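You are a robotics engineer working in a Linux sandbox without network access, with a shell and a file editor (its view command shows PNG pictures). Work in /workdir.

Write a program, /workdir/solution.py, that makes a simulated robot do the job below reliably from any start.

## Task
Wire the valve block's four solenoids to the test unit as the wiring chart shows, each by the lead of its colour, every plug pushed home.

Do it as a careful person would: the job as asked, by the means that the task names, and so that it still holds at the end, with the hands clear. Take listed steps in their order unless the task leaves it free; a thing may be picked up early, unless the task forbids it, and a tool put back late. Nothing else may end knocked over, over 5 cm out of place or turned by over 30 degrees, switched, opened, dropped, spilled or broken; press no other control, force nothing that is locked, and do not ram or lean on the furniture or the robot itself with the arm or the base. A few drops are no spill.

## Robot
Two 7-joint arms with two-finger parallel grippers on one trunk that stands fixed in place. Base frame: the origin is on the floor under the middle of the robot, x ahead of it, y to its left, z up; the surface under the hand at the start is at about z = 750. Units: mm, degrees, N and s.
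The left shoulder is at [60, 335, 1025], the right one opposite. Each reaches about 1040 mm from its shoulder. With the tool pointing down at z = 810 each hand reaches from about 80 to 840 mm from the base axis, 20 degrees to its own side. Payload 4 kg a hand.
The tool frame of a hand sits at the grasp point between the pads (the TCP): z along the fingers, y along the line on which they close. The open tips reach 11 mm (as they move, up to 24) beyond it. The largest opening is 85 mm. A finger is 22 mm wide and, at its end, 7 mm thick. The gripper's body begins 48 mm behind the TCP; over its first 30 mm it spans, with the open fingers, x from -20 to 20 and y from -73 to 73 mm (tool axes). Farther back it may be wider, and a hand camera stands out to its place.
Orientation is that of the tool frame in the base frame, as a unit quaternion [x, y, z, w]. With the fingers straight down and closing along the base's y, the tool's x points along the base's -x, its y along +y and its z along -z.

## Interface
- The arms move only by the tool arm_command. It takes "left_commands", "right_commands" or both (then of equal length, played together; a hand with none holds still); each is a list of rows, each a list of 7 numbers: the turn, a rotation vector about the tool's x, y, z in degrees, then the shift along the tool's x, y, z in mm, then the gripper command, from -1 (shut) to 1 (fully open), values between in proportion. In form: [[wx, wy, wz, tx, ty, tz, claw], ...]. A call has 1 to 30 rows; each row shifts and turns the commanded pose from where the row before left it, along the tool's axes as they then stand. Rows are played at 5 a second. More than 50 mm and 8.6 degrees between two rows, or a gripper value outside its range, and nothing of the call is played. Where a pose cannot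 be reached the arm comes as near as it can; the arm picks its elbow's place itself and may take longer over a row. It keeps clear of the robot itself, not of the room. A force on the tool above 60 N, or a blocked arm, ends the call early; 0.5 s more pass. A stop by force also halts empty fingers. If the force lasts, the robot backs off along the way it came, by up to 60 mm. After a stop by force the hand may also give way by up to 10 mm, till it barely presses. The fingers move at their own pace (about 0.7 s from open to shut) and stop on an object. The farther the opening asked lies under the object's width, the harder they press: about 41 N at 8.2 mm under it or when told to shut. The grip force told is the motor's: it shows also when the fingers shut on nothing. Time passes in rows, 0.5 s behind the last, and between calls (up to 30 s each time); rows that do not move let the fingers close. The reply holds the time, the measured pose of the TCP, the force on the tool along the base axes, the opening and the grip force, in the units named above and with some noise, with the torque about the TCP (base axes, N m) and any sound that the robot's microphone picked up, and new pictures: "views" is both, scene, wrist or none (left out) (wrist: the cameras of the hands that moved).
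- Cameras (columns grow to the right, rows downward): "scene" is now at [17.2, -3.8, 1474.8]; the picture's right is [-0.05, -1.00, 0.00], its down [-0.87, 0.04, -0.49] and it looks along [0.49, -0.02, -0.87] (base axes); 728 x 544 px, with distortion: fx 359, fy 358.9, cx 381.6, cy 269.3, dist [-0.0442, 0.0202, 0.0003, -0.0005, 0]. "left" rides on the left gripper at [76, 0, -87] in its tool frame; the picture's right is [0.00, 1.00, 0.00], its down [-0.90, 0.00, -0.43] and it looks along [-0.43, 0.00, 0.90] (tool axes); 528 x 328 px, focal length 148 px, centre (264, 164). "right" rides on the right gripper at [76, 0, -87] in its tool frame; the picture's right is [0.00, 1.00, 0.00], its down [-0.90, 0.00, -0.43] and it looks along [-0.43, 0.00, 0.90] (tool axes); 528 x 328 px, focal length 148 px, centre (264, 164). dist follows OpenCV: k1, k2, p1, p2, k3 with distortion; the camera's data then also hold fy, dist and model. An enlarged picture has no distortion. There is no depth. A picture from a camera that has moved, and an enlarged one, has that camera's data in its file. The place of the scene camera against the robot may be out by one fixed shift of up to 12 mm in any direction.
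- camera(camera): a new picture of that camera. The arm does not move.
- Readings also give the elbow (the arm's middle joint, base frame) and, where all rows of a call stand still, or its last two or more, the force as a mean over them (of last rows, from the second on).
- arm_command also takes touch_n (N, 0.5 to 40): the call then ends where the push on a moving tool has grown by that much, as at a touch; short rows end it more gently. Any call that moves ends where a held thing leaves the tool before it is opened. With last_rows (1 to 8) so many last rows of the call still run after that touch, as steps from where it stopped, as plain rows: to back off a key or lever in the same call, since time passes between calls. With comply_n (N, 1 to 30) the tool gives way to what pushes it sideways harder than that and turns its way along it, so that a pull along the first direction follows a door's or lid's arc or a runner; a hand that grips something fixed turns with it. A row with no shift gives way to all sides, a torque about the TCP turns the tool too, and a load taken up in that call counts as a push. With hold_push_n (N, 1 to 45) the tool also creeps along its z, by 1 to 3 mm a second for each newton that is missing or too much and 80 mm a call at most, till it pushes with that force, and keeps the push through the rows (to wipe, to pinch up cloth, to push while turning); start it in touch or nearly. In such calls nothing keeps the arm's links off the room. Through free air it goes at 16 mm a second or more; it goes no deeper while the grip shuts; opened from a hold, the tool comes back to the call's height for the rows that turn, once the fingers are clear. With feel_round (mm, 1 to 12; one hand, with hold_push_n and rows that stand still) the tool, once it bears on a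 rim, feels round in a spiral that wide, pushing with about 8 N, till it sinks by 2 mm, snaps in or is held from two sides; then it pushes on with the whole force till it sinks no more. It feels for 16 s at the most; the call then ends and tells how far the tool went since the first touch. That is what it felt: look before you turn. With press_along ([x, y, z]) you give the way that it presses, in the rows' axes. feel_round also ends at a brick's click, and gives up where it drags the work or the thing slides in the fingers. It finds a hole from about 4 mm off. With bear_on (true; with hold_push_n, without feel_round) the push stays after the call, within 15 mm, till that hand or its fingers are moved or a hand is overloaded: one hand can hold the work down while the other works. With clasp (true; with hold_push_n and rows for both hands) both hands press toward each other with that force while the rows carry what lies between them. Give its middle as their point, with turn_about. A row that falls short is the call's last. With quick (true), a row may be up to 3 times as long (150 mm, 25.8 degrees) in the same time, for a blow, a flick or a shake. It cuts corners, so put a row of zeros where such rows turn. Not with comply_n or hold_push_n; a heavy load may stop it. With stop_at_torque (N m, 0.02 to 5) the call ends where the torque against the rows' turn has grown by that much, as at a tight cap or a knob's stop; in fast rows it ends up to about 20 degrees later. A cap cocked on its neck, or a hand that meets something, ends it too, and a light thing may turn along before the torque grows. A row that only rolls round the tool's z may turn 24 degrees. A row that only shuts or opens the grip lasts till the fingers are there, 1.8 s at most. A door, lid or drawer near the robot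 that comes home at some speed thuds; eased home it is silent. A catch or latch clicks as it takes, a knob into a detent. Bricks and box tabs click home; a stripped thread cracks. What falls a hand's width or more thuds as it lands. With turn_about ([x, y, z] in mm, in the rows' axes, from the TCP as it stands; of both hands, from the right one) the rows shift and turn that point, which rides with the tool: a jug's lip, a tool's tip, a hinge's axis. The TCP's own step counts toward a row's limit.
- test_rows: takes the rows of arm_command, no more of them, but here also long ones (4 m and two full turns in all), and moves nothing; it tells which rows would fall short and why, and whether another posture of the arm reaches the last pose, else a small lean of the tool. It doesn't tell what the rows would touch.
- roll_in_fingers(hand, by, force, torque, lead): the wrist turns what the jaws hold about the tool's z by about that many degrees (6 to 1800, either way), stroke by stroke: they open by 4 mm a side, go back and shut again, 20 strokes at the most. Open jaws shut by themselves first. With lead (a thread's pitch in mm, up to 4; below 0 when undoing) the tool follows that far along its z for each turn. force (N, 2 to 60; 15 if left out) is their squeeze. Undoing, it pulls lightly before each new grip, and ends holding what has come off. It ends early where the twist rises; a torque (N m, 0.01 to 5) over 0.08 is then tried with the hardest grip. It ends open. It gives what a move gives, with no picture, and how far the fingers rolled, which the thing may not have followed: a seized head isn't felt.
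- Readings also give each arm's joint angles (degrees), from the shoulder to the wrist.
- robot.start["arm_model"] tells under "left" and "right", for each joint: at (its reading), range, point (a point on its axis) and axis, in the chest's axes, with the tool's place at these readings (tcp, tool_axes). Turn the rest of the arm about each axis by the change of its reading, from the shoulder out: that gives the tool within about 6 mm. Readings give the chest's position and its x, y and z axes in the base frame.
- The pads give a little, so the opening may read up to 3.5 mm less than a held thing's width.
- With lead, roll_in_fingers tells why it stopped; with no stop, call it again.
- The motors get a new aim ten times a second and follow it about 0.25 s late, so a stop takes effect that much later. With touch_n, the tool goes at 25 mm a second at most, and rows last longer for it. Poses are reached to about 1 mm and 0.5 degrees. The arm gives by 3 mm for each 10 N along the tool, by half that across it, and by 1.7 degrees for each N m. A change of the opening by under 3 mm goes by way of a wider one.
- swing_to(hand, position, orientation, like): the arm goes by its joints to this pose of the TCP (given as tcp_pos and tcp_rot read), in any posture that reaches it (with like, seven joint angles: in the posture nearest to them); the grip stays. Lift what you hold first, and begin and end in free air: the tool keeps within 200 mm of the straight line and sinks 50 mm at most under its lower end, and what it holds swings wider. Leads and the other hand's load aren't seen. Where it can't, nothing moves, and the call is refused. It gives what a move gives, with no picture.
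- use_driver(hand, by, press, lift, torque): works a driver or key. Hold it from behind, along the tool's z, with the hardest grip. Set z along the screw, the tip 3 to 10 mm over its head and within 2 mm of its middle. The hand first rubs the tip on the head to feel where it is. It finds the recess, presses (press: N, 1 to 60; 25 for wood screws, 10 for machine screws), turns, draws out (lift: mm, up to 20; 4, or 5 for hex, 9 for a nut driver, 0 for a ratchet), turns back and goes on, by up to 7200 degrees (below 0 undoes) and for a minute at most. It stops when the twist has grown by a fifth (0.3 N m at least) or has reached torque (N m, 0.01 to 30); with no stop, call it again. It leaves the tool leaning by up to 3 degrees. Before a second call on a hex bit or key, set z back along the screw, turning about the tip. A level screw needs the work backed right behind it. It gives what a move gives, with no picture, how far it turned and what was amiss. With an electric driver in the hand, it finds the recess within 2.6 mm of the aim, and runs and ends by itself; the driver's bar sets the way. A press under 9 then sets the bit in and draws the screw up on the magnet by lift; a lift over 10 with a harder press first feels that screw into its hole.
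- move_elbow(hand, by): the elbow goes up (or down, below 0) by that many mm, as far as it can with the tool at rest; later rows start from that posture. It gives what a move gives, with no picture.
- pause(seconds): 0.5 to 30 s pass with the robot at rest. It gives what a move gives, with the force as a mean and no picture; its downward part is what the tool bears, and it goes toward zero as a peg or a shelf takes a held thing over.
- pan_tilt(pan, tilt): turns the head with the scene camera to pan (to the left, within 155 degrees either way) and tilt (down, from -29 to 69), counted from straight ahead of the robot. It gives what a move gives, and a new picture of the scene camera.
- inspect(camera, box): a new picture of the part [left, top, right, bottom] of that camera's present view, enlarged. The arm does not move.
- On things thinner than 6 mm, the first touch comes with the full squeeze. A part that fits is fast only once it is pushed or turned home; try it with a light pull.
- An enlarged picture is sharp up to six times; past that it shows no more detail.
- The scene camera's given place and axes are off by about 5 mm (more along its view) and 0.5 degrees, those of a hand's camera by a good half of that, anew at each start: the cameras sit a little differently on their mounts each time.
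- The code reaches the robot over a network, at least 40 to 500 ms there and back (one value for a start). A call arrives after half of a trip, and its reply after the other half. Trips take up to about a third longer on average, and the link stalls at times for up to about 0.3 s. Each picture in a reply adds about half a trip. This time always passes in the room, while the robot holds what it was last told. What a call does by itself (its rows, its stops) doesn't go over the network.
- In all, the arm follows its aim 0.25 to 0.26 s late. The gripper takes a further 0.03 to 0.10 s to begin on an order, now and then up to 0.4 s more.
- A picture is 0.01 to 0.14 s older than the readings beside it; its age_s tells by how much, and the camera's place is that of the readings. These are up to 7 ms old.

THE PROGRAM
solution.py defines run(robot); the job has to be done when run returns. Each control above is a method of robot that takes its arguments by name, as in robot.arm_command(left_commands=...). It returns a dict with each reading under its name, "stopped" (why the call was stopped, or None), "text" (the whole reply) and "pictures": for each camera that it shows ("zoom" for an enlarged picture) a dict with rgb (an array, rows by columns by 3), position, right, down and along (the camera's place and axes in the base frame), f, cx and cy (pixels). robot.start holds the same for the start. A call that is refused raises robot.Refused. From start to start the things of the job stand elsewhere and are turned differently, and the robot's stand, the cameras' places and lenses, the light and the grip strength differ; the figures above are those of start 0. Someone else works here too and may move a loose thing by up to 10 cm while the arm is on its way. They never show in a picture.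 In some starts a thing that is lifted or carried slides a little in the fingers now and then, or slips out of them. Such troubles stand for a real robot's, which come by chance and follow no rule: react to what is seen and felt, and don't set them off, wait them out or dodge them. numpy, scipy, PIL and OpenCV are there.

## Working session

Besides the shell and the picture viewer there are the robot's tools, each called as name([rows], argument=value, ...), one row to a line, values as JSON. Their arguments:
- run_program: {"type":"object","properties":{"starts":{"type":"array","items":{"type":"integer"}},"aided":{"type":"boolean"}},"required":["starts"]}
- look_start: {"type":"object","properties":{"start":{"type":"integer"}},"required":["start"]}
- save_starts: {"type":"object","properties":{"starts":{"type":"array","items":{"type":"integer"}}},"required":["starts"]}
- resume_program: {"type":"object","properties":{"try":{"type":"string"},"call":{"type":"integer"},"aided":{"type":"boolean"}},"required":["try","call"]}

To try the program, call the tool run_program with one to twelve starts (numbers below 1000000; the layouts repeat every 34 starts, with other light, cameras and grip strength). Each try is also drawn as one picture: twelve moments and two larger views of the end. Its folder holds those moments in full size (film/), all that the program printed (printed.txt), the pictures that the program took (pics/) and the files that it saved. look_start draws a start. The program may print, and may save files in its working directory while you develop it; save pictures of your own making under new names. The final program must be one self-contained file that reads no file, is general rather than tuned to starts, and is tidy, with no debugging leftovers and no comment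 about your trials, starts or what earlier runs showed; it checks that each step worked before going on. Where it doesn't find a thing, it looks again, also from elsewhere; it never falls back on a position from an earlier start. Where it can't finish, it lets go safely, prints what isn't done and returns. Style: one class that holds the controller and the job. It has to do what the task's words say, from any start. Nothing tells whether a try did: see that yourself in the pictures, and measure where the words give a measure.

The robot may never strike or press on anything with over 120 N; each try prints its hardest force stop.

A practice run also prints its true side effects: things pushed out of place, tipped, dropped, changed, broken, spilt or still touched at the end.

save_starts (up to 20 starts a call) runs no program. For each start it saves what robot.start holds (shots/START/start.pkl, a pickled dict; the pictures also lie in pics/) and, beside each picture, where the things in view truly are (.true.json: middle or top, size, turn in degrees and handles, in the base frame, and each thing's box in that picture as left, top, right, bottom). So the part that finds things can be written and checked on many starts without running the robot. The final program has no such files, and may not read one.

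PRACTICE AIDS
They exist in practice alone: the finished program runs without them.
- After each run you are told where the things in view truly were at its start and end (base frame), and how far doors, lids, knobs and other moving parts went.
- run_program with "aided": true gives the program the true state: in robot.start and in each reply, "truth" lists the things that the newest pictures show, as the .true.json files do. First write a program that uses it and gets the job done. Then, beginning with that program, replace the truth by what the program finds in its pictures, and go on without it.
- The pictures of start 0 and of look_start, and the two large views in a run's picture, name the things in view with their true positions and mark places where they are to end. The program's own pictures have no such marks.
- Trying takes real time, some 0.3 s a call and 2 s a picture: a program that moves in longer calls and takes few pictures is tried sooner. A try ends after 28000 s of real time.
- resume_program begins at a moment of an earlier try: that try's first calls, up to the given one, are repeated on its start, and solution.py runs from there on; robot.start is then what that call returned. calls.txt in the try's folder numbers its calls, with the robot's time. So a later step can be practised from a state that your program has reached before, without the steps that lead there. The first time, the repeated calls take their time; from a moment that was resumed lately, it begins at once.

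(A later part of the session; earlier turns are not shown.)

```bash
cd /workdir && ls && wc -l main.py dbg.py && sed -n 1,380p main.py
```

```text
base.py
collect1.py
dbg.py
dev_cal.py
dev_cal2.py
dev_col.py
dev_rim.py
e1.py
e_tail.py
exp.py
geo.py
main.py
main_v1.py
main_v2.py
mont.py
obs.pkl
pics
runs
sheet.py
shots
solution.py
start0
story.py
t_colstat.py
t_crop.py
t_crop2.py
t_dbg.py
t_hand.py
t_list.py
t_pick.py
t_plan.py
t_reg.py
t_seat.py
t_survey.py
t_tab.py
t_x.py
t_zone.py
v
 1068 main.py
  138 dbg.py
 1206 total
"""Wires the valve block's solenoids to the test unit as the wiring chart shows.

Lengths are in mm, angles in degrees, places in the base frame unless said otherwise.
"""
import contextlib
import itertools
from collections import Counter, defaultdict, namedtuple
from types import SimpleNamespace

import cv2
import numpy as np
from scipy.optimize import least_squares
from scipy.sparse import csr_matrix
from scipy.sparse.csgraph import dijkstra
from scipy.spatial.transform import Rotation

HANDS = ('left', 'right')
UNITS = ('test unit', 'valve block')
LABELS = ('1234', 'ABCD')
COLOURS = ('red', 'yellow', 'blue', 'white')
UP = np.array([0.0, 0.0, 1.0])

# The parts. A unit's own frame lies amid its sockets: x inward, y to the left, z up.
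SOCKET_Y = np.array([72.0, 24.0, -24.0, -72.0])
SOCKET_HEIGHT = 41.5
RIM = (5.9, 3.9)
UNIT_BOXES = (
    [((0, -105, -42), (90, 105, 49)), ((38, -130, -42), (65, 130, -32))],
    [((52, -103, -42), (92, 103, 31)), ((46, -125, -42), (98, 125, -28))]
    + [((0, y - 12, -13), (55, y + 12, 13)) for y in SOCKET_Y])
PLUG = np.array([14.0, 9.0, 8.0])  # half sizes of a plug's body
NOSE, BOOT = 10.0, 8.0
LEAD_LENGTH = 505.0  # between the middles of its plugs

# The hand.
PARK = {'left': ((400.0, 500.0, 1080.0), 70), 'right': ((400.0, -500.0, 1080.0), -70)}  # place, yaw
POSTURE = [-26, 10, 0, 90, 0, 80, 136]  # either arm's joints there, the elbow up
SHOULDER = {'left': (60.0, 335.0, 1025.0), 'right': (60.0, -335.0, 1025.0)}
WRIST = 309.5  # from the TCP back to the wrist's middle
REACH = (258.0, 712.0)  # of the wrist, from the shoulder
EYE = np.array([76.0, 0.0, -87.0])
GAZE = np.array([-0.431, 0.0, 0.902])
TIP = 23.5
LIFT = 26.0  # of a plug or cable that is moved across the bench

# Ways to take hold: the hand's turn against the thing and its lean, how far behind the thing's
# middle and how high over the bench the finger tips come, and how wide they open.
Grasp = namedtuple('Grasp', 'spin lean back gap jaws')
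BY_SIDES = [Grasp(0, lean, 2.0, 2.0, 30.0) for lean in (14, 22, 30)]
BY_ENDS = [Grasp(spin, lean, np.copysign(5, lean), 9.3, 36.0) for lean in (14, -14, 22, -22) for spin in (90, -90)]
BY_CABLE = [Grasp(spin, 0, 0.0, 1.0, 16.0) for spin in (0, 180)]

MOST_STEPS = 60
HEAD_VIEWS = ((0, 55), (12, 60), (-12, 50))  # pan, tilt
HAND_VIEWS = ((0, 25, 240), (30, 22, 220), (0, 5, 230), (-15, 22, 220), (0, 28, 190), (15, 15, 200), (0, 18, 170))


class Wiring:
    """The controller and the job."""

    class Stuck(Exception):
        """The job cannot go on."""

    def __init__(self, robot):
        self.robot = robot
        self.state = robot.start
        self.claw = dict.fromkeys(HANDS, 1.0)
        self.mount = {name: np.zeros(6) for name in (*HANDS, 'scene')}
        self.views = {}
        self.head = None
        self.heard = ''
        self.units = []
        self.table = 750.0
        self.chart = {}
        self.seated = set()
        self.leeway = defaultdict(lambda: 2.5)  # how far out a plug may seem to stand
        self.tries = defaultdict(Counter)

    # ------------------------------------------------------------------ geometry

    @staticmethod
    def turn(axis, angle):
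        return Rotation.from_rotvec(np.multiply.outer(angle, np.eye(3)['xyz'.index(axis)]), degrees=True).as_matrix()

    def hand_axes(self, yaw=0.0, lean=0.0):
        """Tool axes: fingers down, their tips leant toward `yaw`, the camera behind them."""
        return self.turn('z', yaw) @ self.turn('y', -lean) @ np.diag([-1.0, 1.0, -1.0])

    def socket(self, unit, index):
        """Middle of a socket's mouth, and its axes."""
        middle, axes = self.units[unit]
        return middle + axes[:, 1] * SOCKET_Y[index], axes

    def home(self, colour, unit):
        """Middle and axes of that lead's plug when it is home in the unit."""
        mouth, axes = self.socket(unit, self.chart[colour][unit])
        return mouth - axes[:, 0] * PLUG[0], axes

    def boxes(self):
        """(origin, axes, low, high) of the units' parts and of the plugs seated in them."""
        found = [(*self.units[u], *np.array(box, float)) for u in (0, 1) for box in UNIT_BOXES[u]]
        return found + [(*self.home(*end), -PLUG - [BOOT, 0, 0], PLUG) for end in self.seated]

    def taken_up(self, colour, unit):
        """The box that a seated plug and the hanging start of its cable fill."""
        return (*self.home(colour, unit), -PLUG - [45, 6, 0], PLUG + [0, 6, 0])

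    def wired(self):
        return [self.taken_up(*end) for end in itertools.product(COLOURS, (0, 1))]

    # ------------------------------------------------------------------- pictures

    @staticmethod
    def project(pic, points):
        ray = np.asarray(points, float) - pic['position']
        scale = pic['f'] / np.maximum(ray @ pic['along'], 1.0)
        return np.stack([pic['cx'] - 0.5 + scale * (ray @ pic['right']),
                         pic['cy'] - 0.5 + scale * (ray @ pic['down'])], -1)

    @staticmethod
    def unproject(pic, pixels, z):
        """Where the rays through these pixels come down to the height z."""
        flat = (np.asarray(pixels, float) + 0.5 - [pic['cx'], pic['cy']]) / pic['f']
        ray = pic['along'] + flat @ np.array([pic['right'], pic['down']])
        return pic['position'] + ray * (z - pic['position'][2]) / ray[..., 2:]

    def sample(self, pic, image, points, outside=0.0):
        pixels = self.project(pic, points).astype(np.float32)
        flat = pixels.reshape(-1, 2)
        flat = np.pad(flat, ((0, -len(flat) % 1024), (0, 0))).reshape(-1, 1024, 2)
        values = cv2.remap(np.asarray(image, np.float32), flat, None, cv2.INTER_LINEAR, borderValue=outside)
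        return values.ravel()[:pixels.size // 2].reshape(pixels.shape[:-1])

    @staticmethod
    def remount(pic, change):
        """The picture with its camera shifted and turned a little, in the camera's own axes."""
        axes = np.column_stack([pic['right'], pic['down'], pic['along']])
        right, down, along = (axes @ Rotation.from_rotvec(change[3:], degrees=True).as_matrix()).T
        return dict(pic, position=pic['position'] + axes @ change[:3], right=right, down=down, along=along)

    @staticmethod
    def colour_masks(pic):
        """Which pixels have each lead's colour, and which the bench mat's. Glare counts as white."""
        hue, sat, val = cv2.split(cv2.cvtColor(pic['rgb'].astype(np.float32) / 255, cv2.COLOR_RGB2HSV))
        tinted = sat > np.where(val > 0.9, 0.15, 0.33)
        glaring = val > 0.95
        masks = {'red': ((hue < 15) | (hue > 340)) & tinted & (val > 0.12),
                 'yellow': (hue > 38) & (hue < 72) & tinted & (val > 0.3),
                 'blue': (hue > np.where(glaring, 175, 203)) & (hue < 245) & tinted & (val > 0.15),
                 'mat': (hue > 80) & (hue < np.where(glaring, 175, 185)) & (sat > 0.1)}
        level = np.median(val[masks['mat']]) if masks['mat'].any() else 0.3
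        bright = val > np.minimum(np.where(sat < 0.08, 0.5, 0.65), 1.15 * level + 0.08)
        pale = ~np.any(list(masks.values()), 0) & (sat < 0.4) & bright
        return dict(masks, white=cv2.morphologyEx(pale.astype(np.uint8), cv2.MORPH_OPEN, np.ones((3, 3))) > 0,
                    lit=val > 0.3)

    def look(self, camera, points):
        """An enlarged picture of the part of a camera's view that holds these points."""
        view = self.views[camera]
        if camera in HANDS:
            place, axes = self.pose(camera)
            view = dict(view, position=place + axes @ EYE, right=axes[:, 1], along=axes @ GAZE,
                        down=np.cross(axes @ GAZE, axes[:, 1]))
        pixels = self.project(view, points)
        size = np.array(view['rgb'].shape[1::-1])
        low = np.clip(pixels.min(0), 0, size - 30)
        high = np.clip(pixels.max(0), low + 30, size)
        reply = self.robot.inspect(camera=camera, box=[int(v) for v in (*low, *high)])
        return self.remount(reply['pictures']['zoom'], self.mount[camera])

    @staticmethod
    def around(middle, half, axes=np.eye(3)):
        """The corners of a box."""
        return middle + (np.array(list(itertools.product((-1, 1), repeat=3))) * half) @ axes.T

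    # ---------------------------------------------------------------- the sockets

    @staticmethod
    def shade(pic):
        rgb = pic['rgb'].astype(np.float32)
        return np.log(rgb.min(2) / 2 + rgb.mean(2) / 2 + 20)

    def rim_scores(self, pic, points, gap):
        """How much the picture looks like a socket's bright rim round each point."""
        shade = self.shade(pic)

        def mean(offsets):
            return np.mean([self.sample(pic, shade, points + [0, y, z], np.nan) for y, z in offsets], 0)

        ridges = []
        for side in (-1, 1):
            level = [mean([(y, side * (RIM[1] + k * gap)) for y in (-3.5, 0, 3.5)]) for k in (-1, 0, 1)]
            upright = [mean([(side * (RIM[0] + k * gap), z) for z in (-1.5, 1.5)]) for k in (-1, 0, 1)]
            ridges += [on - np.maximum(inner, outer) for inner, on, outer in (level, upright)]
        return np.nan_to_num((np.min(ridges, 0) + np.mean(ridges, 0)) / 2, nan=-1)

    def find_rows(self, pics, low, high, step, count):
        """Up to `count` rows of four rims between two corners, each as [x, y, z, yaw]."""
        x, y = np.meshgrid(np.arange(low[0], high[0], step), np.arange(low[1], high[1], step), indexing='ij')
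        points = np.stack([x, y, np.full_like(x, self.table + SOCKET_HEIGHT)], -1)
        rims = np.max([self.rim_scores(pic, points, 1.6 + 1.2 * step) for pic in pics], 0)
        rims = cv2.dilate(rims.astype(np.float32), np.ones((3, 5) if step >= 1 else (5, 7)))
        yaws, scores = np.arange(-20, 21), []
        for yaw in np.radians(yaws):
            four = np.sort([cv2.warpAffine(
                rims, np.float32([[1, 0, s * np.cos(yaw)], [0, 1, -s * np.sin(yaw)]]), rims.shape[::-1],
                flags=cv2.INTER_NEAREST | cv2.WARP_INVERSE_MAP, borderValue=-1) for s in SOCKET_Y / step], 0)
            scores.append((2 * four[0] + 2 * four[1] + four[2] + four[3]) / 6 - abs(yaw) * 0.05)
        best, rows = cv2.GaussianBlur(np.max(scores, 0), (0, 0), 0.8), []
        while len(rows) < count and best.max() > 0.4:
            at = np.unravel_index(best.argmax(), best.shape)
            rows.append(np.r_[points[at], yaws[np.argmax([s[at] for s in scores])]])
            best[np.hypot(x - x[at], y - y[at]) < 160] = -1
        return rows

    def row_sockets(self, row):
        return row[:3] + np.outer(SOCKET_Y, self.turn('z', row[3])[:, 1])

    def rim_pixels(self, pic, row):
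        """(socket's index, pixel) of each rim that shows clearly near where the row puts it."""
        y, z = np.meshgrid(np.arange(-115, 116) / 10, np.arange(-95, 96) / 10)
        line = np.maximum(abs(y) - RIM[0], abs(z) - RIM[1])[30:-30, 30:-30]
        template = np.exp(-2 * line ** 2).astype(np.float32)
        face = y[..., None] * self.turn('z', row[3])[:, 1] + z[..., None] * UP
        shade, found = self.shade(pic), []
        for index, mouth in enumerate(self.row_sockets(row)):
            patch = self.sample(pic, shade, mouth + face, np.nan)
            if not np.isnan(patch).any():
                _, score, _, (i, j) = cv2.minMaxLoc(cv2.matchTemplate(patch, template, cv2.TM_CCOEFF_NORMED))
                if score > 0.5:
                    found.append((index, self.project(pic, mouth + face[j + 65, i + 85])))
        return found

    def rim_misses(self, pic, change, row, rims):
        """How far, in mm across the line of sight, the seen rims lie from the row's sockets."""
        mouths = self.row_sockets(row)[[index for index, _ in rims]]
        miss = self.project(self.remount(pic, change), mouths) - [pixel for _, pixel in rims]
        return miss * np.linalg.norm(mouths - pic['position'], axis=1)[:, None] / pic['f']

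    def fit_row(self, row, sightings):
        """The row, and the error of the camera's mount, that explain a hand's sightings best."""
        def misses(guess):
            drift = guess[10:].reshape(-1, 2)
            seen = [(self.rim_misses(pic, guess[4:10], guess[:4], rims) + drift[k]).ravel()
                    for k, (pic, rims) in enumerate(sightings)]
            return np.r_[np.concatenate(seen) / 0.06, guess[4:7] / 3, guess[7:10] / 0.3, guess[10:] / 0.15]

        fit = least_squares(misses, np.r_[row, np.zeros(6 + 2 * len(sightings))], loss='soft_l1', x_scale='jac')
        return fit.x[:4], fit.x[4:10]

    # ------------------------------------------------------------------ the chart

    @staticmethod
    def column_of_signs(mask):
        """Middles of the tallest four like-sized signs that stand evenly one under another."""
        _, _, stats, _ = cv2.connectedComponentsWithStats(mask.astype(np.uint8))
        width, height = stats[:, 2], stats[:, 3]
        stats = stats[(height > 10) & (height < 70) & (width > 0.3 * height) & (width < 1.3 * height)]
        middles, height = stats[:, :2] + stats[:, 2:4] / 2, stats[:, 3]
        columns = []
        for top, bottom in itertools.permutations(range(len(stats)), 2):
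            step = (middles[bottom] - middles[top]) / 3
            if 1.05 * height[top] < step[1] < 1.7 * height[top] and abs(step[0]) < 0.4 * step[1]:
                miss = np.linalg.norm(middles - (middles[top] + np.arange(4)[:, None] * step)[:, None], axis=2)
                four = miss.argmin(1)
                if miss.min(1).max() < 0.2 * step[1] and np.ptp(height[four]) < 0.3 * height[top]:
                    columns.append((height[four].sum(), middles[four]))
        return max(columns, key=lambda column: column[0])[1] if columns else None

    def chart_in(self, pic):
        """{colour: (test unit's socket, valve block's socket)} as drawn, or None."""
        grey = cv2.cvtColor(pic['rgb'], cv2.COLOR_RGB2GRAY).astype(np.float32) + 10
        contrast = grey / cv2.blur(grey, (31, 31))
        digits, letters = self.column_of_signs(contrast > 1.3), self.column_of_signs(contrast < 0.6)
        if digits is None or letters is None or letters[0, 0] < digits[0, 0]:
            return None
        masks, half, ends = self.colour_masks(pic), int((digits[1, 1] - digits[0, 1]) / 3), []
        for share in (0.25, 0.8):
            spots = (digits + share * (letters - digits)).astype(int)
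            ink = np.array([[masks[colour][v - half:v + half, u - half:u + half].mean() for u, v in spots]
                            for colour in COLOURS[:3]])
            rows = [int(row) for row in ink.argmax(1)]
            if len(set(rows)) < 3 or ink.max(1).min() < 0.1:
                return None
            ends.append(rows + list({0, 1, 2, 3} - set(rows)))
        return dict(zip(COLOURS, zip(*ends)))

    # ------------------------------------------------------------ plugs and leads

    def outline_scores(self, pic, mask, middles, axes, bands):
        """How well the mask's border follows the outline of a plug's body, for many poses."""
        eye = np.einsum('ni,nij->nj', pic['position'] - middles, axes)
        total = weights = 0
        for (i, j, k), a, b in itertools.product(((0, 1, 2), (1, 2, 0), (2, 0, 1)), (-1, 1), (-1, 1)):
            on_outline = (a * eye[:, j] > PLUG[j]) != (b * eye[:, k] > PLUG[k])
            if not on_outline.any():
                continue
            edge = np.zeros((5, 3))
            edge[:, i], edge[:, j], edge[:, k] = np.linspace(-0.75, 0.75, 5), a, b
            edge *= PLUG - 0.35
            across = np.cross(np.eye(3)[i], eye - edge[2])
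            length = np.linalg.norm(across, axis=1)
            across *= (np.sign(across @ edge[2]) / length)[:, None]
            offsets = across[:, None, None, None] * np.outer((-1, 1), bands)[:, :, None, None]
            points = np.einsum('nij,nsbpj->nsbpi', axes, edge + offsets) + middles[:, None, None, None]
            inner, outer = self.sample(pic, mask, points).mean((2, 3)).T
            weight = on_outline * PLUG[i] * length / np.linalg.norm(eye - edge[2], axis=1)
            total, weights = total + weight * (inner - outer), weights + weight
        return total / weights

    def fit_outline(self, pic, mask, poses, guess, spread, grain):
        """Searches ever more finely round `guess` for the numbers whose plug fits the mask best."""
        guess, spread = np.array(guess, float), np.array(spread, float)
        grid = np.array(list(itertools.product(np.linspace(-1, 1, 7), repeat=len(guess))))
        for band in (8 * grain, 4 * grain, 2 * grain, grain, grain):
            band = min(band, 5.0)
            tries = guess + grid * spread
            middles, axes = poses(tries)
            pixel = np.linalg.norm(middles[0] - pic['position']) / pic['f']
            soft = cv2.GaussianBlur(np.asarray(mask, np.float32), (0, 0), max(0.5, band / pixel / 2))
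            scores = self.outline_scores(pic, soft, middles, axes, (band, 1.5 * band))
            guess, spread = tries[scores.argmax()], spread * 0.4
        return guess, scores.max()

    def lying(self, tries):
        """Middles and axes of plugs that lie flat on the bench at [x, y, yaw]."""
        return np.c_[tries[:, :2], np.full(len(tries), self.table + PLUG[2])], self.turn('z', tries[:, 2])

    def plugs_in(self, pic, masks, colour):
        """(score, [x, y, yaw]) of what looks like a plug's body on the bench; the yaw may be out by 180."""
        size = max(3, int(11 * pic['f'] / (pic['position'][2] - self.table)))
        body = cv2.morphologyEx(np.maximum(masks[colour], masks['white']).astype(np.float32), cv2.MORPH_OPEN,
                                cv2.getStructuringElement(cv2.MORPH_ELLIPSE, (size // 3 * 2 + 1,) * 2))
        tint = cv2.blur(masks[colour].astype(np.float32), (2 * size,) * 2)
        cores = (cv2.blur(body, (size, size)) > 0.85).astype(np.uint8)
        count, pieces, stats, middles = cv2.connectedComponentsWithStats(cores)
        found = []
        for k in range(1, count):
            if tint[pieces == k].mean() > 0.05 and stats[k, 4] < 8 * size ** 2:
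                x, y, _ = self.unproject(pic, middles[k], self.table + PLUG[2])
                plug, score = max((self.fit_outline(pic, mask, self.lying, (x, y, 0), (5, 5, 77), 1.0)
                                   for mask in (masks[colour], body)), key=lambda fit: fit[1])
                if score > 0.25:
                    found.append((score, plug))
        return found

    def plugs_by_colour(self, plan):
        """Each colour's plugs. Glare whitens any plug's top, so of two in one place the better fit counts."""
        found = [(score + 0.05 * (colour == 'white'), plug, colour)
                 for colour in COLOURS for score, plug in self.plugs_in(plan, plan['masks'], colour)]
        plugs = {colour: [] for colour in COLOURS}
        for _, plug, colour in sorted(found, key=lambda one: -one[0]):
            if all(np.linalg.norm(plug[:2] - other[:2]) > 15 for other in itertools.chain(*plugs.values())):
                plugs[colour].append(plug)
        return plugs

    def plan_view(self, pics):
        """The scene pictures' colour masks as one picture seen from straight above, a pixel a mm."""
        eye, middle = pics[0]['position'], (self.units[0][0] + self.units[1][0]) / 2
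        plan = dict(position=eye, right=np.array([0, -1.0, 0]), down=np.array([-1.0, 0, 0]), along=-UP,
                    f=eye[2] - self.table - 2, cx=middle[1] + 560 - eye[1], cy=middle[0] + 140 - eye[0])
        points = self.unproject(plan, np.moveaxis(np.mgrid[:560, :1120][::-1], 0, -1), self.table + 2)
        layers = [self.colour_masks(pic) for pic in pics]
        masks = {name: np.max([self.sample(pic, masks[name], points) for pic, masks in zip(pics, layers)], 0)
                 for name in layers[0]}
        mat = cv2.erode((masks['mat'] > 0.5).astype(np.uint8), np.ones((15, 15)))
        bench = cv2.fillConvexPoly(np.zeros_like(mat), cv2.convexHull(cv2.findNonZero(mat)), 1)
        covered, above_plugs = np.zeros_like(mat), np.zeros_like(mat)
        for origin, axes, low, high in self.boxes():
            corners = self.around(origin + axes @ (low + high) / 2, (high - low) / 2 + 3, axes)
            cv2.fillConvexPoly(covered, cv2.convexHull(self.project(plan, corners).astype(np.int32)), 1)
            if corners[:, 2].max() > self.table + 30:
                corners[:, 2] = np.maximum(corners[:, 2], self.table + 22)
            cv2.fillConvexPoly(above_plugs, cv2.convexHull(self.project(plan, corners).astype(np.int32)), 1)
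        bench = cv2.dilate(bench, np.ones((17, 17))) > covered
        shown = bench | (covered > above_plugs) & (masks['lit'] > 0.5)
        plan.update(bench=bench, covered=covered > 0, masks={name: mask * shown for name, mask in masks.items()})
        return dict(plan, plugs=self.plugs_by_colour(plan))

    @staticmethod
```

```bash
cd /workdir && sed -n 380,760p main.py
```

```text
    @staticmethod
    def grid_graph(cost):
        """Each pixel joined to its eight neighbours, at the pixels' mean cost."""
        index = np.arange(cost.size).reshape(cost.shape)
        pairs = [(index[:, :-1], index[:, 1:], 1), (index[:-1], index[1:], 1),
                 (index[:-1, :-1], index[1:, 1:], 1.414), (index[:-1, 1:], index[1:, :-1], 1.414)]
        start, end = (np.concatenate([pair[k].ravel() for pair in pairs]) for k in (0, 1))
        length = np.concatenate([np.full(pair[0].size, pair[2]) for pair in pairs])
        return csr_matrix((length * (cost.flat[start] + cost.flat[end]) / 2, (start, end)), (cost.size,) * 2)

    def trace(self, plan, colour):
        """A lead's course from its left end to its right, and the plug seen at each end (or None)."""
        masks, own = plan['masks'], plan['masks'][colour]
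        hiding = (np.max([masks[other] for other in COLOURS], 0) > 0.3) | plan['covered']
        soft = cv2.GaussianBlur(own, (0, 0), 1.0)
        cost = (1 + np.where(hiding, 9, 20) * np.clip(1 - soft / 0.8, 0, 1))[::2, ::2]
        graph = self.grid_graph(cost)

        def node(point):
            u, v = np.clip(np.round(self.project(plan, point) / 2), 0, np.array(cost.shape[::-1]) - 1)
            return int(v * cost.shape[1] + u)

        def course(back, end):
            nodes = [end]
            while back[nodes[-1]] >= 0:
                nodes.append(back[nodes[-1]])
            return np.array(nodes[::-1])

        def far_end(start):
            _, pieces = cv2.connectedComponents(cv2.dilate((own > 0.5).astype(np.uint8), np.ones((19, 19)))[::2, ::2])
            costs, back = dijkstra(graph, False, start, True)
            seen = (own[::2, ::2] > 0.5).ravel()
            near = np.unique(pieces.flat[seen & (costs < 300)])
            return course(back, np.argmax(costs * (seen & np.isin(pieces.ravel(), near))))

        fixed = [(node(self.home(*end)[0]), None) for end in sorted(self.seated) if end[0] == colour]
        loose = [(node([*plug[:2], self.table + PLUG[2]]), plug) for plug in plan['plugs'][colour]]
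        options = []
        for (start, first), (end, last) in (itertools.product(fixed[:1], fixed[1:] or loose) if fixed
                                            else itertools.combinations(loose, 2)):
            nodes = course(dijkstra(graph, False, start, True)[1], end)
            gaps, length = 2 * np.sum(cost.flat[nodes] > 15), 2.2 * len(nodes)
            if len(fixed) == 2 or gaps < 70 and length > 90:
                options.append((gaps + 0.1 * abs(length - LEAD_LENGTH), nodes, [first, last]))
        if len(fixed) < 2 and not any(option[0] < 20 for option in options) and own.max() > 0.5:
            thickest = np.argmax(cv2.blur(own, (101, 101))[::2, ::2] * own[::2, ::2])
            for start, plug in fixed or loose or [(far_end(thickest)[-1], None)]:
                nodes = far_end(start)
                if len(nodes) >= 50:
                    options.append((20 + 0.1 * abs(2.2 * len(nodes) - LEAD_LENGTH), nodes, [plug, None]))
        if not options:
            return None
        _, nodes, plugs = min(options, key=lambda option: option[0])
        pixels = np.stack(np.unravel_index(nodes, cost.shape)[::-1], -1) * 2.0
        return self.lead_from(plan, colour, self.unproject(plan, pixels, self.table + 2)[:, :2], plugs)

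    def faces_away(self, pic, mask, plug):
        """Between -1 and 1: how much more of its cable shows behind the plug than in front of it."""
        (middle,), (axes,) = self.lying(plug[None])
        along, across = np.meshgrid(np.arange(25.0, 34), np.arange(-5.0, 6))
        front, behind = (self.sample(pic, mask, middle + np.stack([side * along, across, 0 * along], -1) @ axes.T)
                         for side in (1, -1))
        return behind.max(0).mean() - front.max(0).mean()

    def lead_from(self, plan, colour, line, plugs):
        """The lead with its course evened out to 5 mm steps and its end k meant for unit k."""
        smooth = cv2.blur(line, (1, 5), borderType=cv2.BORDER_REPLICATE)
        along = np.r_[0, np.cumsum(np.linalg.norm(np.diff(smooth, axis=0), axis=1))]
        line = np.stack([np.interp(np.linspace(0, along[-1], int(along[-1] / 5) + 1), along, v) for v in smooth.T], -1)
        for plug, inward in zip(plugs, (line[7], line[-8])):
            if plug is not None:
                toward_cable = np.sign((inward - plug[:2]) @ self.turn('z', plug[2])[:2, 0])
                reverse = self.faces_away(plan, plan['masks'][colour], plug) < 0.4 * toward_cable
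                plug[2] = (plug[2] + 180 * reverse + 180) % 360 - 180
        if (colour, 0) not in self.seated and ((colour, 1) in self.seated or line[0, 1] < line[-1, 1]):
            line, plugs = line[::-1], plugs[::-1]
        unseen = [unit for unit in self.loose_ends(colour) if plugs[unit] is None]
        for unit in unseen:
            line = line[::2 * unit - 1]
            links = np.arange(1, (LEAD_LENGTH + 20 - along[-1]) / 5 / len(unseen))
            line = np.r_[line, line[-1] + np.outer(links, line[-1] - line[-5]) / 4][::2 * unit - 1]
        return SimpleNamespace(colour=colour, line=line, plugs=plugs)

    # --------------------------------------------------------------------- moving

    def pose(self, hand):
        return (np.array(self.state[f'{hand}_tcp_pos'], float),
                Rotation.from_quat(self.state[f'{hand}_tcp_rot']).as_matrix())

    def opening(self, hand):
        return self.state[f'{hand}_opening']

    def note(self, reply):
        """Keeps a reply's readings; tells whether the call ran to its end."""
        self.state = reply
        self.heard += str(reply.get('heard') or '')
        return not reply['stopped']

    def play(self, rows, **options):
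        commands = {f'{hand}_commands': [[*map(float, row), self.claw[hand]] for row in rows[hand]] for hand in rows}
        return self.note(self.robot.arm_command(**commands, **options))

    def move(self, targets, step=40.0, **options):
        """Takes the hands in straight lines to their (place, axes); False if something stopped them."""
        ways = {}
        for hand, (place, axes) in targets.items():
            start, now = self.pose(hand)
            ways[hand] = now.T @ (place - start), Rotation.from_matrix(now.T @ axes).as_rotvec(degrees=True)
        count = max(max(np.linalg.norm(shift) / step, np.linalg.norm(turn) / 8) for shift, turn in ways.values())
        count = min(int(count) + 1, 29)
        rows = {hand: [np.r_[turn, Rotation.from_rotvec(-turn * k / count, degrees=True).apply(shift)] / count
                       for k in range(count)] + [np.zeros(6)] for hand, (shift, turn) in ways.items()}
        return self.play(rows, **options)

    def go(self, hand, place, axes, within=3.0, **options):
        """Moves one hand and corrects what is left; False if it cannot get there. One light touch may pass."""
        touched = False
        for _ in range(4):
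            if not self.move({hand: (place, axes)}, **options):
                if touched or 'as was asked' not in self.state['stopped']:
                    return False
                touched = True
            reached, now = self.pose(hand)
            miss = max(np.linalg.norm(reached - place), np.degrees(Rotation.from_matrix(now.T @ axes).magnitude()))
            if miss < within:
                return True
        return miss < within + 2

    def shift(self, hand, by, **options):
        place, axes = self.pose(hand)
        return self.move({hand: (place + by, axes)}, **options)

    def grip(self, hand, width):
        self.claw[hand] = width / 42.6 - 1
        self.play({hand: np.zeros((1, 6))})

    def park(self, hand):
        """Lets go, lifts the hand clear and takes it out of the scene camera's way."""
        if self.claw[hand] == -1:
            self.grip(hand, self.opening(hand) + 10)
        place, axes = self.pose(hand)
        if place[2] < self.table + 150:
            self.shift(hand, -axes[:, 2] * (self.table + 150 - place[2]))
        there = self.go(hand, np.array(PARK[hand][0]), self.hand_axes(PARK[hand][1]), within=15)
        if not there or np.abs(np.subtract(self.state[f'{hand}_joint angles'], POSTURE)).max() > 25:
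            self.unwind(hand)

    def unwind(self, hand):
        """Parks the hand with its arm in a posture that leaves the wrist room to turn."""
        place, axes = PARK[hand][0], self.hand_axes(PARK[hand][1])
        try:
            self.note(self.robot.swing_to(hand=hand, position=list(place), like=POSTURE,
                                          orientation=Rotation.from_matrix(axes).as_quat().tolist()))
        except self.robot.Refused:
            self.go(hand, np.array(place), axes, within=15)

    def turn_head(self, pan, tilt):
        self.head = pan, tilt
        self.views['scene'] = self.robot.pan_tilt(pan=pan, tilt=tilt)['pictures']['scene']

    # -------------------------------------------------------- getting to know the bench

    def find_units(self):
        """Finds both rows of sockets from the head, then measures them closely with the hands."""
        for pan, tilt in HEAD_VIEWS:
            self.turn_head(pan, tilt)
            pics = [self.look('scene', self.around([580, y, self.table + 40], [190, 260, 0])) for y in (230, -230)]
            rows = self.find_rows(pics, (380, -500), (780, 500), 1.0, 2)
            if len(rows) == 2:
                break
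        else:
            raise self.Stuck('the sockets were not found')
        front = self.around(np.zeros(3), [0, 12, 12]) + UP * 25
        rows.sort(key=lambda row: -sum(self.sample(pic, pic['rgb'][..., 2] > 1.3 * pic['rgb'][..., 0],
                                                   self.row_sockets(row)[:, None] + front).sum() for pic in pics))
        order = sorted((0, 1), key=lambda unit: -rows[unit][1])
        measured = self.measure_rows({hand: rows[unit] for hand, unit in zip(HANDS, order)})
        measured = [measured[HANDS[order.index(unit)]] for unit in (0, 1)]
        self.units = [(row[:3], self.turn('z', row[3])) for row in measured]
        self.table = np.mean([row[2] for row in measured]) - SOCKET_HEIGHT
        seen = [(pic, row, self.rim_pixels(pic, rough)) for pic in pics for rough, row in zip(rows, measured)]
        self.mount['scene'] = least_squares(lambda change: np.concatenate(
            [self.rim_misses(pic, change, row, rims).ravel() / 0.5 for pic, row, rims in seen if rims]
            + [change[:3] / 8, change[3:] / 0.4]), np.zeros(6), loss='soft_l1').x

    def measure_rows(self, rows):
        """Each hand looks at its row from several sides, which also shows how its camera sits."""
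        sightings = {hand: [] for hand in rows}
        for count, (yaw, lean, distance) in enumerate(HAND_VIEWS):
            if count >= 5 and all(len(seen) >= 4 for seen in sightings.values()):
                break
            views = {hand: self.hand_axes(row[3] + yaw * (1 if hand == 'left' else -1), lean)
                     for hand, row in rows.items()}
            self.move({hand: (rows[hand][:3] - axes @ (EYE + GAZE * distance), axes) for hand, axes in views.items()})
            for hand, row in rows.items():
                pic = self.look(hand, self.around(row[:3], [15, 110, 20], self.turn('z', row[3])))
                for near in self.find_rows([pic], row[:2] - [40, 115], row[:2] + [40, 115], 0.5, 1):
                    rims = self.rim_pixels(pic, near)
                    if len(rims) >= 3:
                        sightings[hand].append((pic, rims))
                        rows[hand] = near
        for hand, seen in sightings.items():
            if len(seen) < 2:
                raise self.Stuck('the sockets could not be measured')
            rows[hand], self.mount[hand] = self.fit_row(rows[hand], seen)
        for hand in rows:
            self.park(hand)
        return rows

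    def read_chart(self):
        behind = (self.units[0][0] + self.units[1][0]) / 2 + [240, 0, 90]
        for (pan, tilt), side in itertools.product(HEAD_VIEWS, (0, 150, -150)):
            if (pan, tilt) != HEAD_VIEWS[0]:
                self.turn_head(pan, tilt - 10)
            self.chart = self.chart_in(self.look('scene', self.around(behind + [0, side, 0], [0, 330, 110])))
            if self.chart:
                return
        raise self.Stuck('the wiring chart could not be read')

    def how_far_out(self, pics, colour, unit):
        """How far a plug stands out of its socket, or None if it does not show there."""
        home, frame = self.home(colour, unit)
        pic = min(pics, key=lambda pic: np.linalg.norm(self.project(pic, home) - np.array(pic['rgb'].shape[1::-1]) / 2))
        masks = self.colour_masks(pic)

        def poses(tries):
            return home + tries @ frame.T[:2], np.tile(frame, (len(tries), 1, 1))

        (along, _), score = max((self.fit_outline(pic, mask, poses, (-3, 0), (6, 2), 0.8)
                                 for mask in (masks[colour], masks[colour] | masks['white'])), key=lambda fit: fit[1])
        return -along if score > 0.2 else None

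    def survey(self):
        """The plan of the bench with the leads that show on it. Plugs that have come out are struck off."""
        middle = (self.units[0][0] + self.units[1][0]) / 2 * [1, 1, 0] + [-130, 0, self.table]
        for pan, tilt in HEAD_VIEWS:
            if self.head != (pan, tilt):
                self.turn_head(pan, tilt)
            pics = [self.look('scene', self.around(middle + [0, y, 0], [240, 265, 0])) for y in (245, -245)]
            out = {end: self.how_far_out(pics, *end) for end in self.seated}
            if None in out.values() and (pan, tilt) != HEAD_VIEWS[-1]:
                continue
            self.seated = {end for end in out if out[end] is not None}
            plan = self.plan_view(pics)
            leads = {colour: self.trace(plan, colour) for colour in COLOURS}
            if all(leads[colour] or not self.loose_ends(colour) for colour in COLOURS):
                break
        return dict(plan, out=out, leads=[lead for lead in leads.values() if lead])

    # ------------------------------------------------------------------- planning

    def loose_ends(self, colour):
        return [unit for unit in (0, 1) if (colour, unit) not in self.seated]

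    def hands_for(self, unit):
        """Both hands, the one on that unit's side first."""
        return HANDS if self.units[unit][0][1] > self.units[1 - unit][0][1] else HANDS[::-1]

    @staticmethod
    def in_reach(hand, places, axes, most_yaw=240):
        """Whether the arm can take these poses, its wrist neither too near the shoulder nor wound up."""
        side = 1 if hand == 'left' else -1
        wrists = places - axes[..., 2] * WRIST - SHOULDER[hand]
        distance = np.linalg.norm(wrists, axis=-1)
        bearing = side * np.degrees(np.arctan2(wrists[..., 1], wrists[..., 0]))
        yaw = (side * np.degrees(np.arctan2(-axes[..., 0, 1], axes[..., 1, 1])) + 110) % 360 - 110
        return (REACH[0] < distance) & (distance < REACH[1]) & (bearing - 18 < yaw) & (yaw < most_yaw)

    def clearance(self, places, axes, jaws, boxes):
        """How far the hand and its camera keep from the boxes at each pose and on the way down to it."""
        hand = [(x * (11 if h < 35 else 20), y * np.interp(h, (0, 20, 38, 51, 94), (7, 13, 19, 31, 52)) + y * jaws / 2,
                 TIP - h) for h in (0, 12, 25, 38, 51, 65, 80, 94) for x in (-1, 0, 1) for y in (-1, -0.65, 0.65, 1)]
        hand = np.r_[hand, self.around(EYE, [20, 25, 20]), self.around([0, 0, -100], [35, 35, 10])]
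        nearest = np.full(len(places), 50.0)
        for origin, frame, low, high in boxes:
            near = np.linalg.norm((places - origin)[:, :2], axis=1) < 170 + np.abs([low, high]).max()
            local = (places[near, None] + hand @ axes[near].transpose(0, 2, 1) - origin) @ frame
            outside = np.maximum(np.maximum(low - local, 0) * [1, 1, 0], local - high)
            nearest[near] = np.minimum(nearest[near], np.linalg.norm(outside, axis=2).min(1))
        return nearest

    def obstacles(self, plan, lead):
        """Boxes round all that is solid on the bench, other than this lead's loose plugs."""
        boxes = self.boxes() + [self.taken_up(*end) for end in self.seated]
        for other in plan['leads']:
            for plug in other.plugs:
                if other is not lead and plug is not None:
                    middle, axes = self.lying(plug[None])
                    boxes.append((middle[0], axes[0], -PLUG, PLUG))
                    boxes.append((middle[0], axes[0], np.array([-22.0, -4, -4]), np.array([24.0, 5, 4])))
        things = cv2.morphologyEx((plan['bench'] & (plan['masks']['mat'] < 0.5)).astype(np.uint8),
                                  cv2.MORPH_OPEN, np.ones((11, 11)))
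        lines = np.concatenate([other.line for other in plan['leads']])
        for u, v, width, height, _ in cv2.connectedComponentsWithStats(things)[2][1:]:
            middle = self.unproject(plan, (u + width / 2, v + height / 2), self.table)
            if max(width, height) < 130 and np.linalg.norm(lines - middle[:2], axis=1).min() > 20:
                half = np.array([height / 2, width / 2, 35])
                boxes.append((middle, np.eye(3), -half, half))
        return boxes

    def grasp_poses(self, spots, grasp):
        """Hand poses that take hold of what lies at each [x, y, yaw]."""
        lean = np.radians(grasp.lean)
        rise = grasp.gap + TIP * np.cos(lean) + 11 * abs(np.sin(lean)) - PLUG[2]
        frames = self.turn('z', spots[:, 2] + grasp.spin)
        return (self.lying(spots)[0] + frames @ [-grasp.back - rise * np.tan(lean), 0, rise],
                frames @ self.hand_axes(0, grasp.lean))

    def room_for(self, hand, grasp, spots, boxes, most_yaw=240):
        """The hand's clearance when it takes hold at each spot, or -50 where it cannot reach."""
        places, axes = self.grasp_poses(spots, grasp)
        return np.where(self.in_reach(hand, places, axes, most_yaw), self.clearance(places, axes, grasp.jaws, boxes), -50)

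    def find_grasp(self, plug, unit, boxes, to_socket=None):
        """A (hand, grasp) that takes the plug with room to spare and, if asked, can bring it to a socket."""
        options = []
        for (k, hand), (n, grasp) in itertools.product(enumerate(self.hands_for(unit)),
                                                       enumerate(BY_SIDES + ([] if to_socket else BY_ENDS))):
            room = self.room_for(hand, grasp, plug[None], boxes, 175 if to_socket else 240)[0]
            if to_socket:
                home, frame = self.home(*to_socket)
                axes = frame @ self.hand_axes(0, grasp.lean)
                if not self.in_reach(hand, home - axes[:, 2] * 20 - np.outer((0, 45), frame[:, 0]), axes).all():
                    continue
            if room > (3 if to_socket else 1.5):
                options.append((min(room, 6) - 2 * k - 0.3 * n, hand, grasp))
        return max(options, key=lambda option: option[0])[1:] if options else None

    def ease(self, plan, lead, unit, spots, boxes):
        """By how much a plug that lay at each spot would be clear of all that hinders taking it up."""
        free = (plan['bench'] | plan['covered']).astype(np.uint8)
        lines = [self.project(plan, np.c_[other.line, np.full(len(other.line), self.table + 2)]).astype(np.int32)
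                 for other in plan['leads'] if other is not lead]
        middles = np.c_[spots[:, :2], np.full(len(spots), self.table + 2)]
        inland, off_cables = (self.sample(plan, cv2.distanceTransform(mask, cv2.DIST_L2, 3), middles)
                              for mask in (free, cv2.polylines(np.ones_like(free), lines, False, 0)))
        room = self.room_for(self.hands_for(unit)[0], BY_SIDES[0], spots, boxes, 160)
        margins = np.minimum([room - 3, off_cables - 15, inland - 30], 20)
        return margins.min(0) + 0.1 * margins.mean(0)

    def cables_near(self, plan, lead, spot, half):
        """Colours of the other leads that run through the rectangle round `spot` ([x, y, yaw])."""
        return [other.colour for other in plan['leads'] if other is not lead
                and (abs((other.line - spot[:2]) @ self.turn('z', spot[2])[:2, :2]) < half).all(1).any()]

    def lies_under(self, pic, mask, plug):
        """Whether a cable of that mask shows on top of the plug; what covers much of it is glare."""
        (middle,), (axes,) = self.lying(plug[None])
        along, across = np.meshgrid(np.arange(-12.0, 13), np.arange(-7.0, 8))
        top = middle + np.stack([along, across, np.full_like(along, PLUG[2] + 1)], -1) @ axes.T
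        return 0.06 < self.sample(pic, mask, top).mean() < 0.35

    def hidden_by(self, plan, lead, other):
        """On how many of its steps a lead shows the other's colour instead of its own."""
        points = np.c_[lead.line[5:-5], np.full(len(lead.line) - 10, self.table + 2)]
        points = np.concatenate([points[:-1] + share * np.diff(points, axis=0) for share in (0, 0.2, 0.4, 0.6, 0.8)])
        own, over = (self.sample(plan, plan['masks'][one.colour], points) for one in (lead, other))
        return np.sum((own < 0.2) & (over > 0.6))

    @staticmethod
    def end_of(lead, unit):
        """[x, y, yaw] of a lead's plug; guessed from the cable if the plug does not show."""
        end, inner = lead.line[[0, 6] if unit == 0 else [-1, -7]]
        guess = np.r_[end, np.degrees(np.arctan2(*(end - inner)[::-1]))]
        return guess if lead.plugs[unit] is None else lead.plugs[unit]

    def blocked_by(self, spot, boxes):
        return self.clearance(*self.grasp_poses(spot[None], BY_SIDES[0]), BY_SIDES[0].jaws, boxes)[0] < 5

    def harm(self, plan, lead, unit):
        """How much seating this plug now would block, cover, sweep or push the plugs that still lie about."""
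        second = len(self.loose_ends(lead.colour)) == 1
        inward = self.units[unit][1][:2, 0]
        feet = np.array([self.home(lead.colour, u)[0][:2] - 60 * inward for u in ((0, 1) if second else (unit,))])
        bulge = np.sqrt(max((LEAD_LENGTH - 120) ** 2 - np.sum((feet[0] - feet[-1]) ** 2), 0)) / 2.3
        course = lead.line[::1 - 2 * unit][:None if second else 70]
        swept = cv2.convexHull(np.r_[course, feet, feet - second * bulge * inward].astype(np.float32))
        cost = 0.0
        for other in plan['leads']:
            for end in self.loose_ends(other.colour):
                spot = self.end_of(other, end)
```

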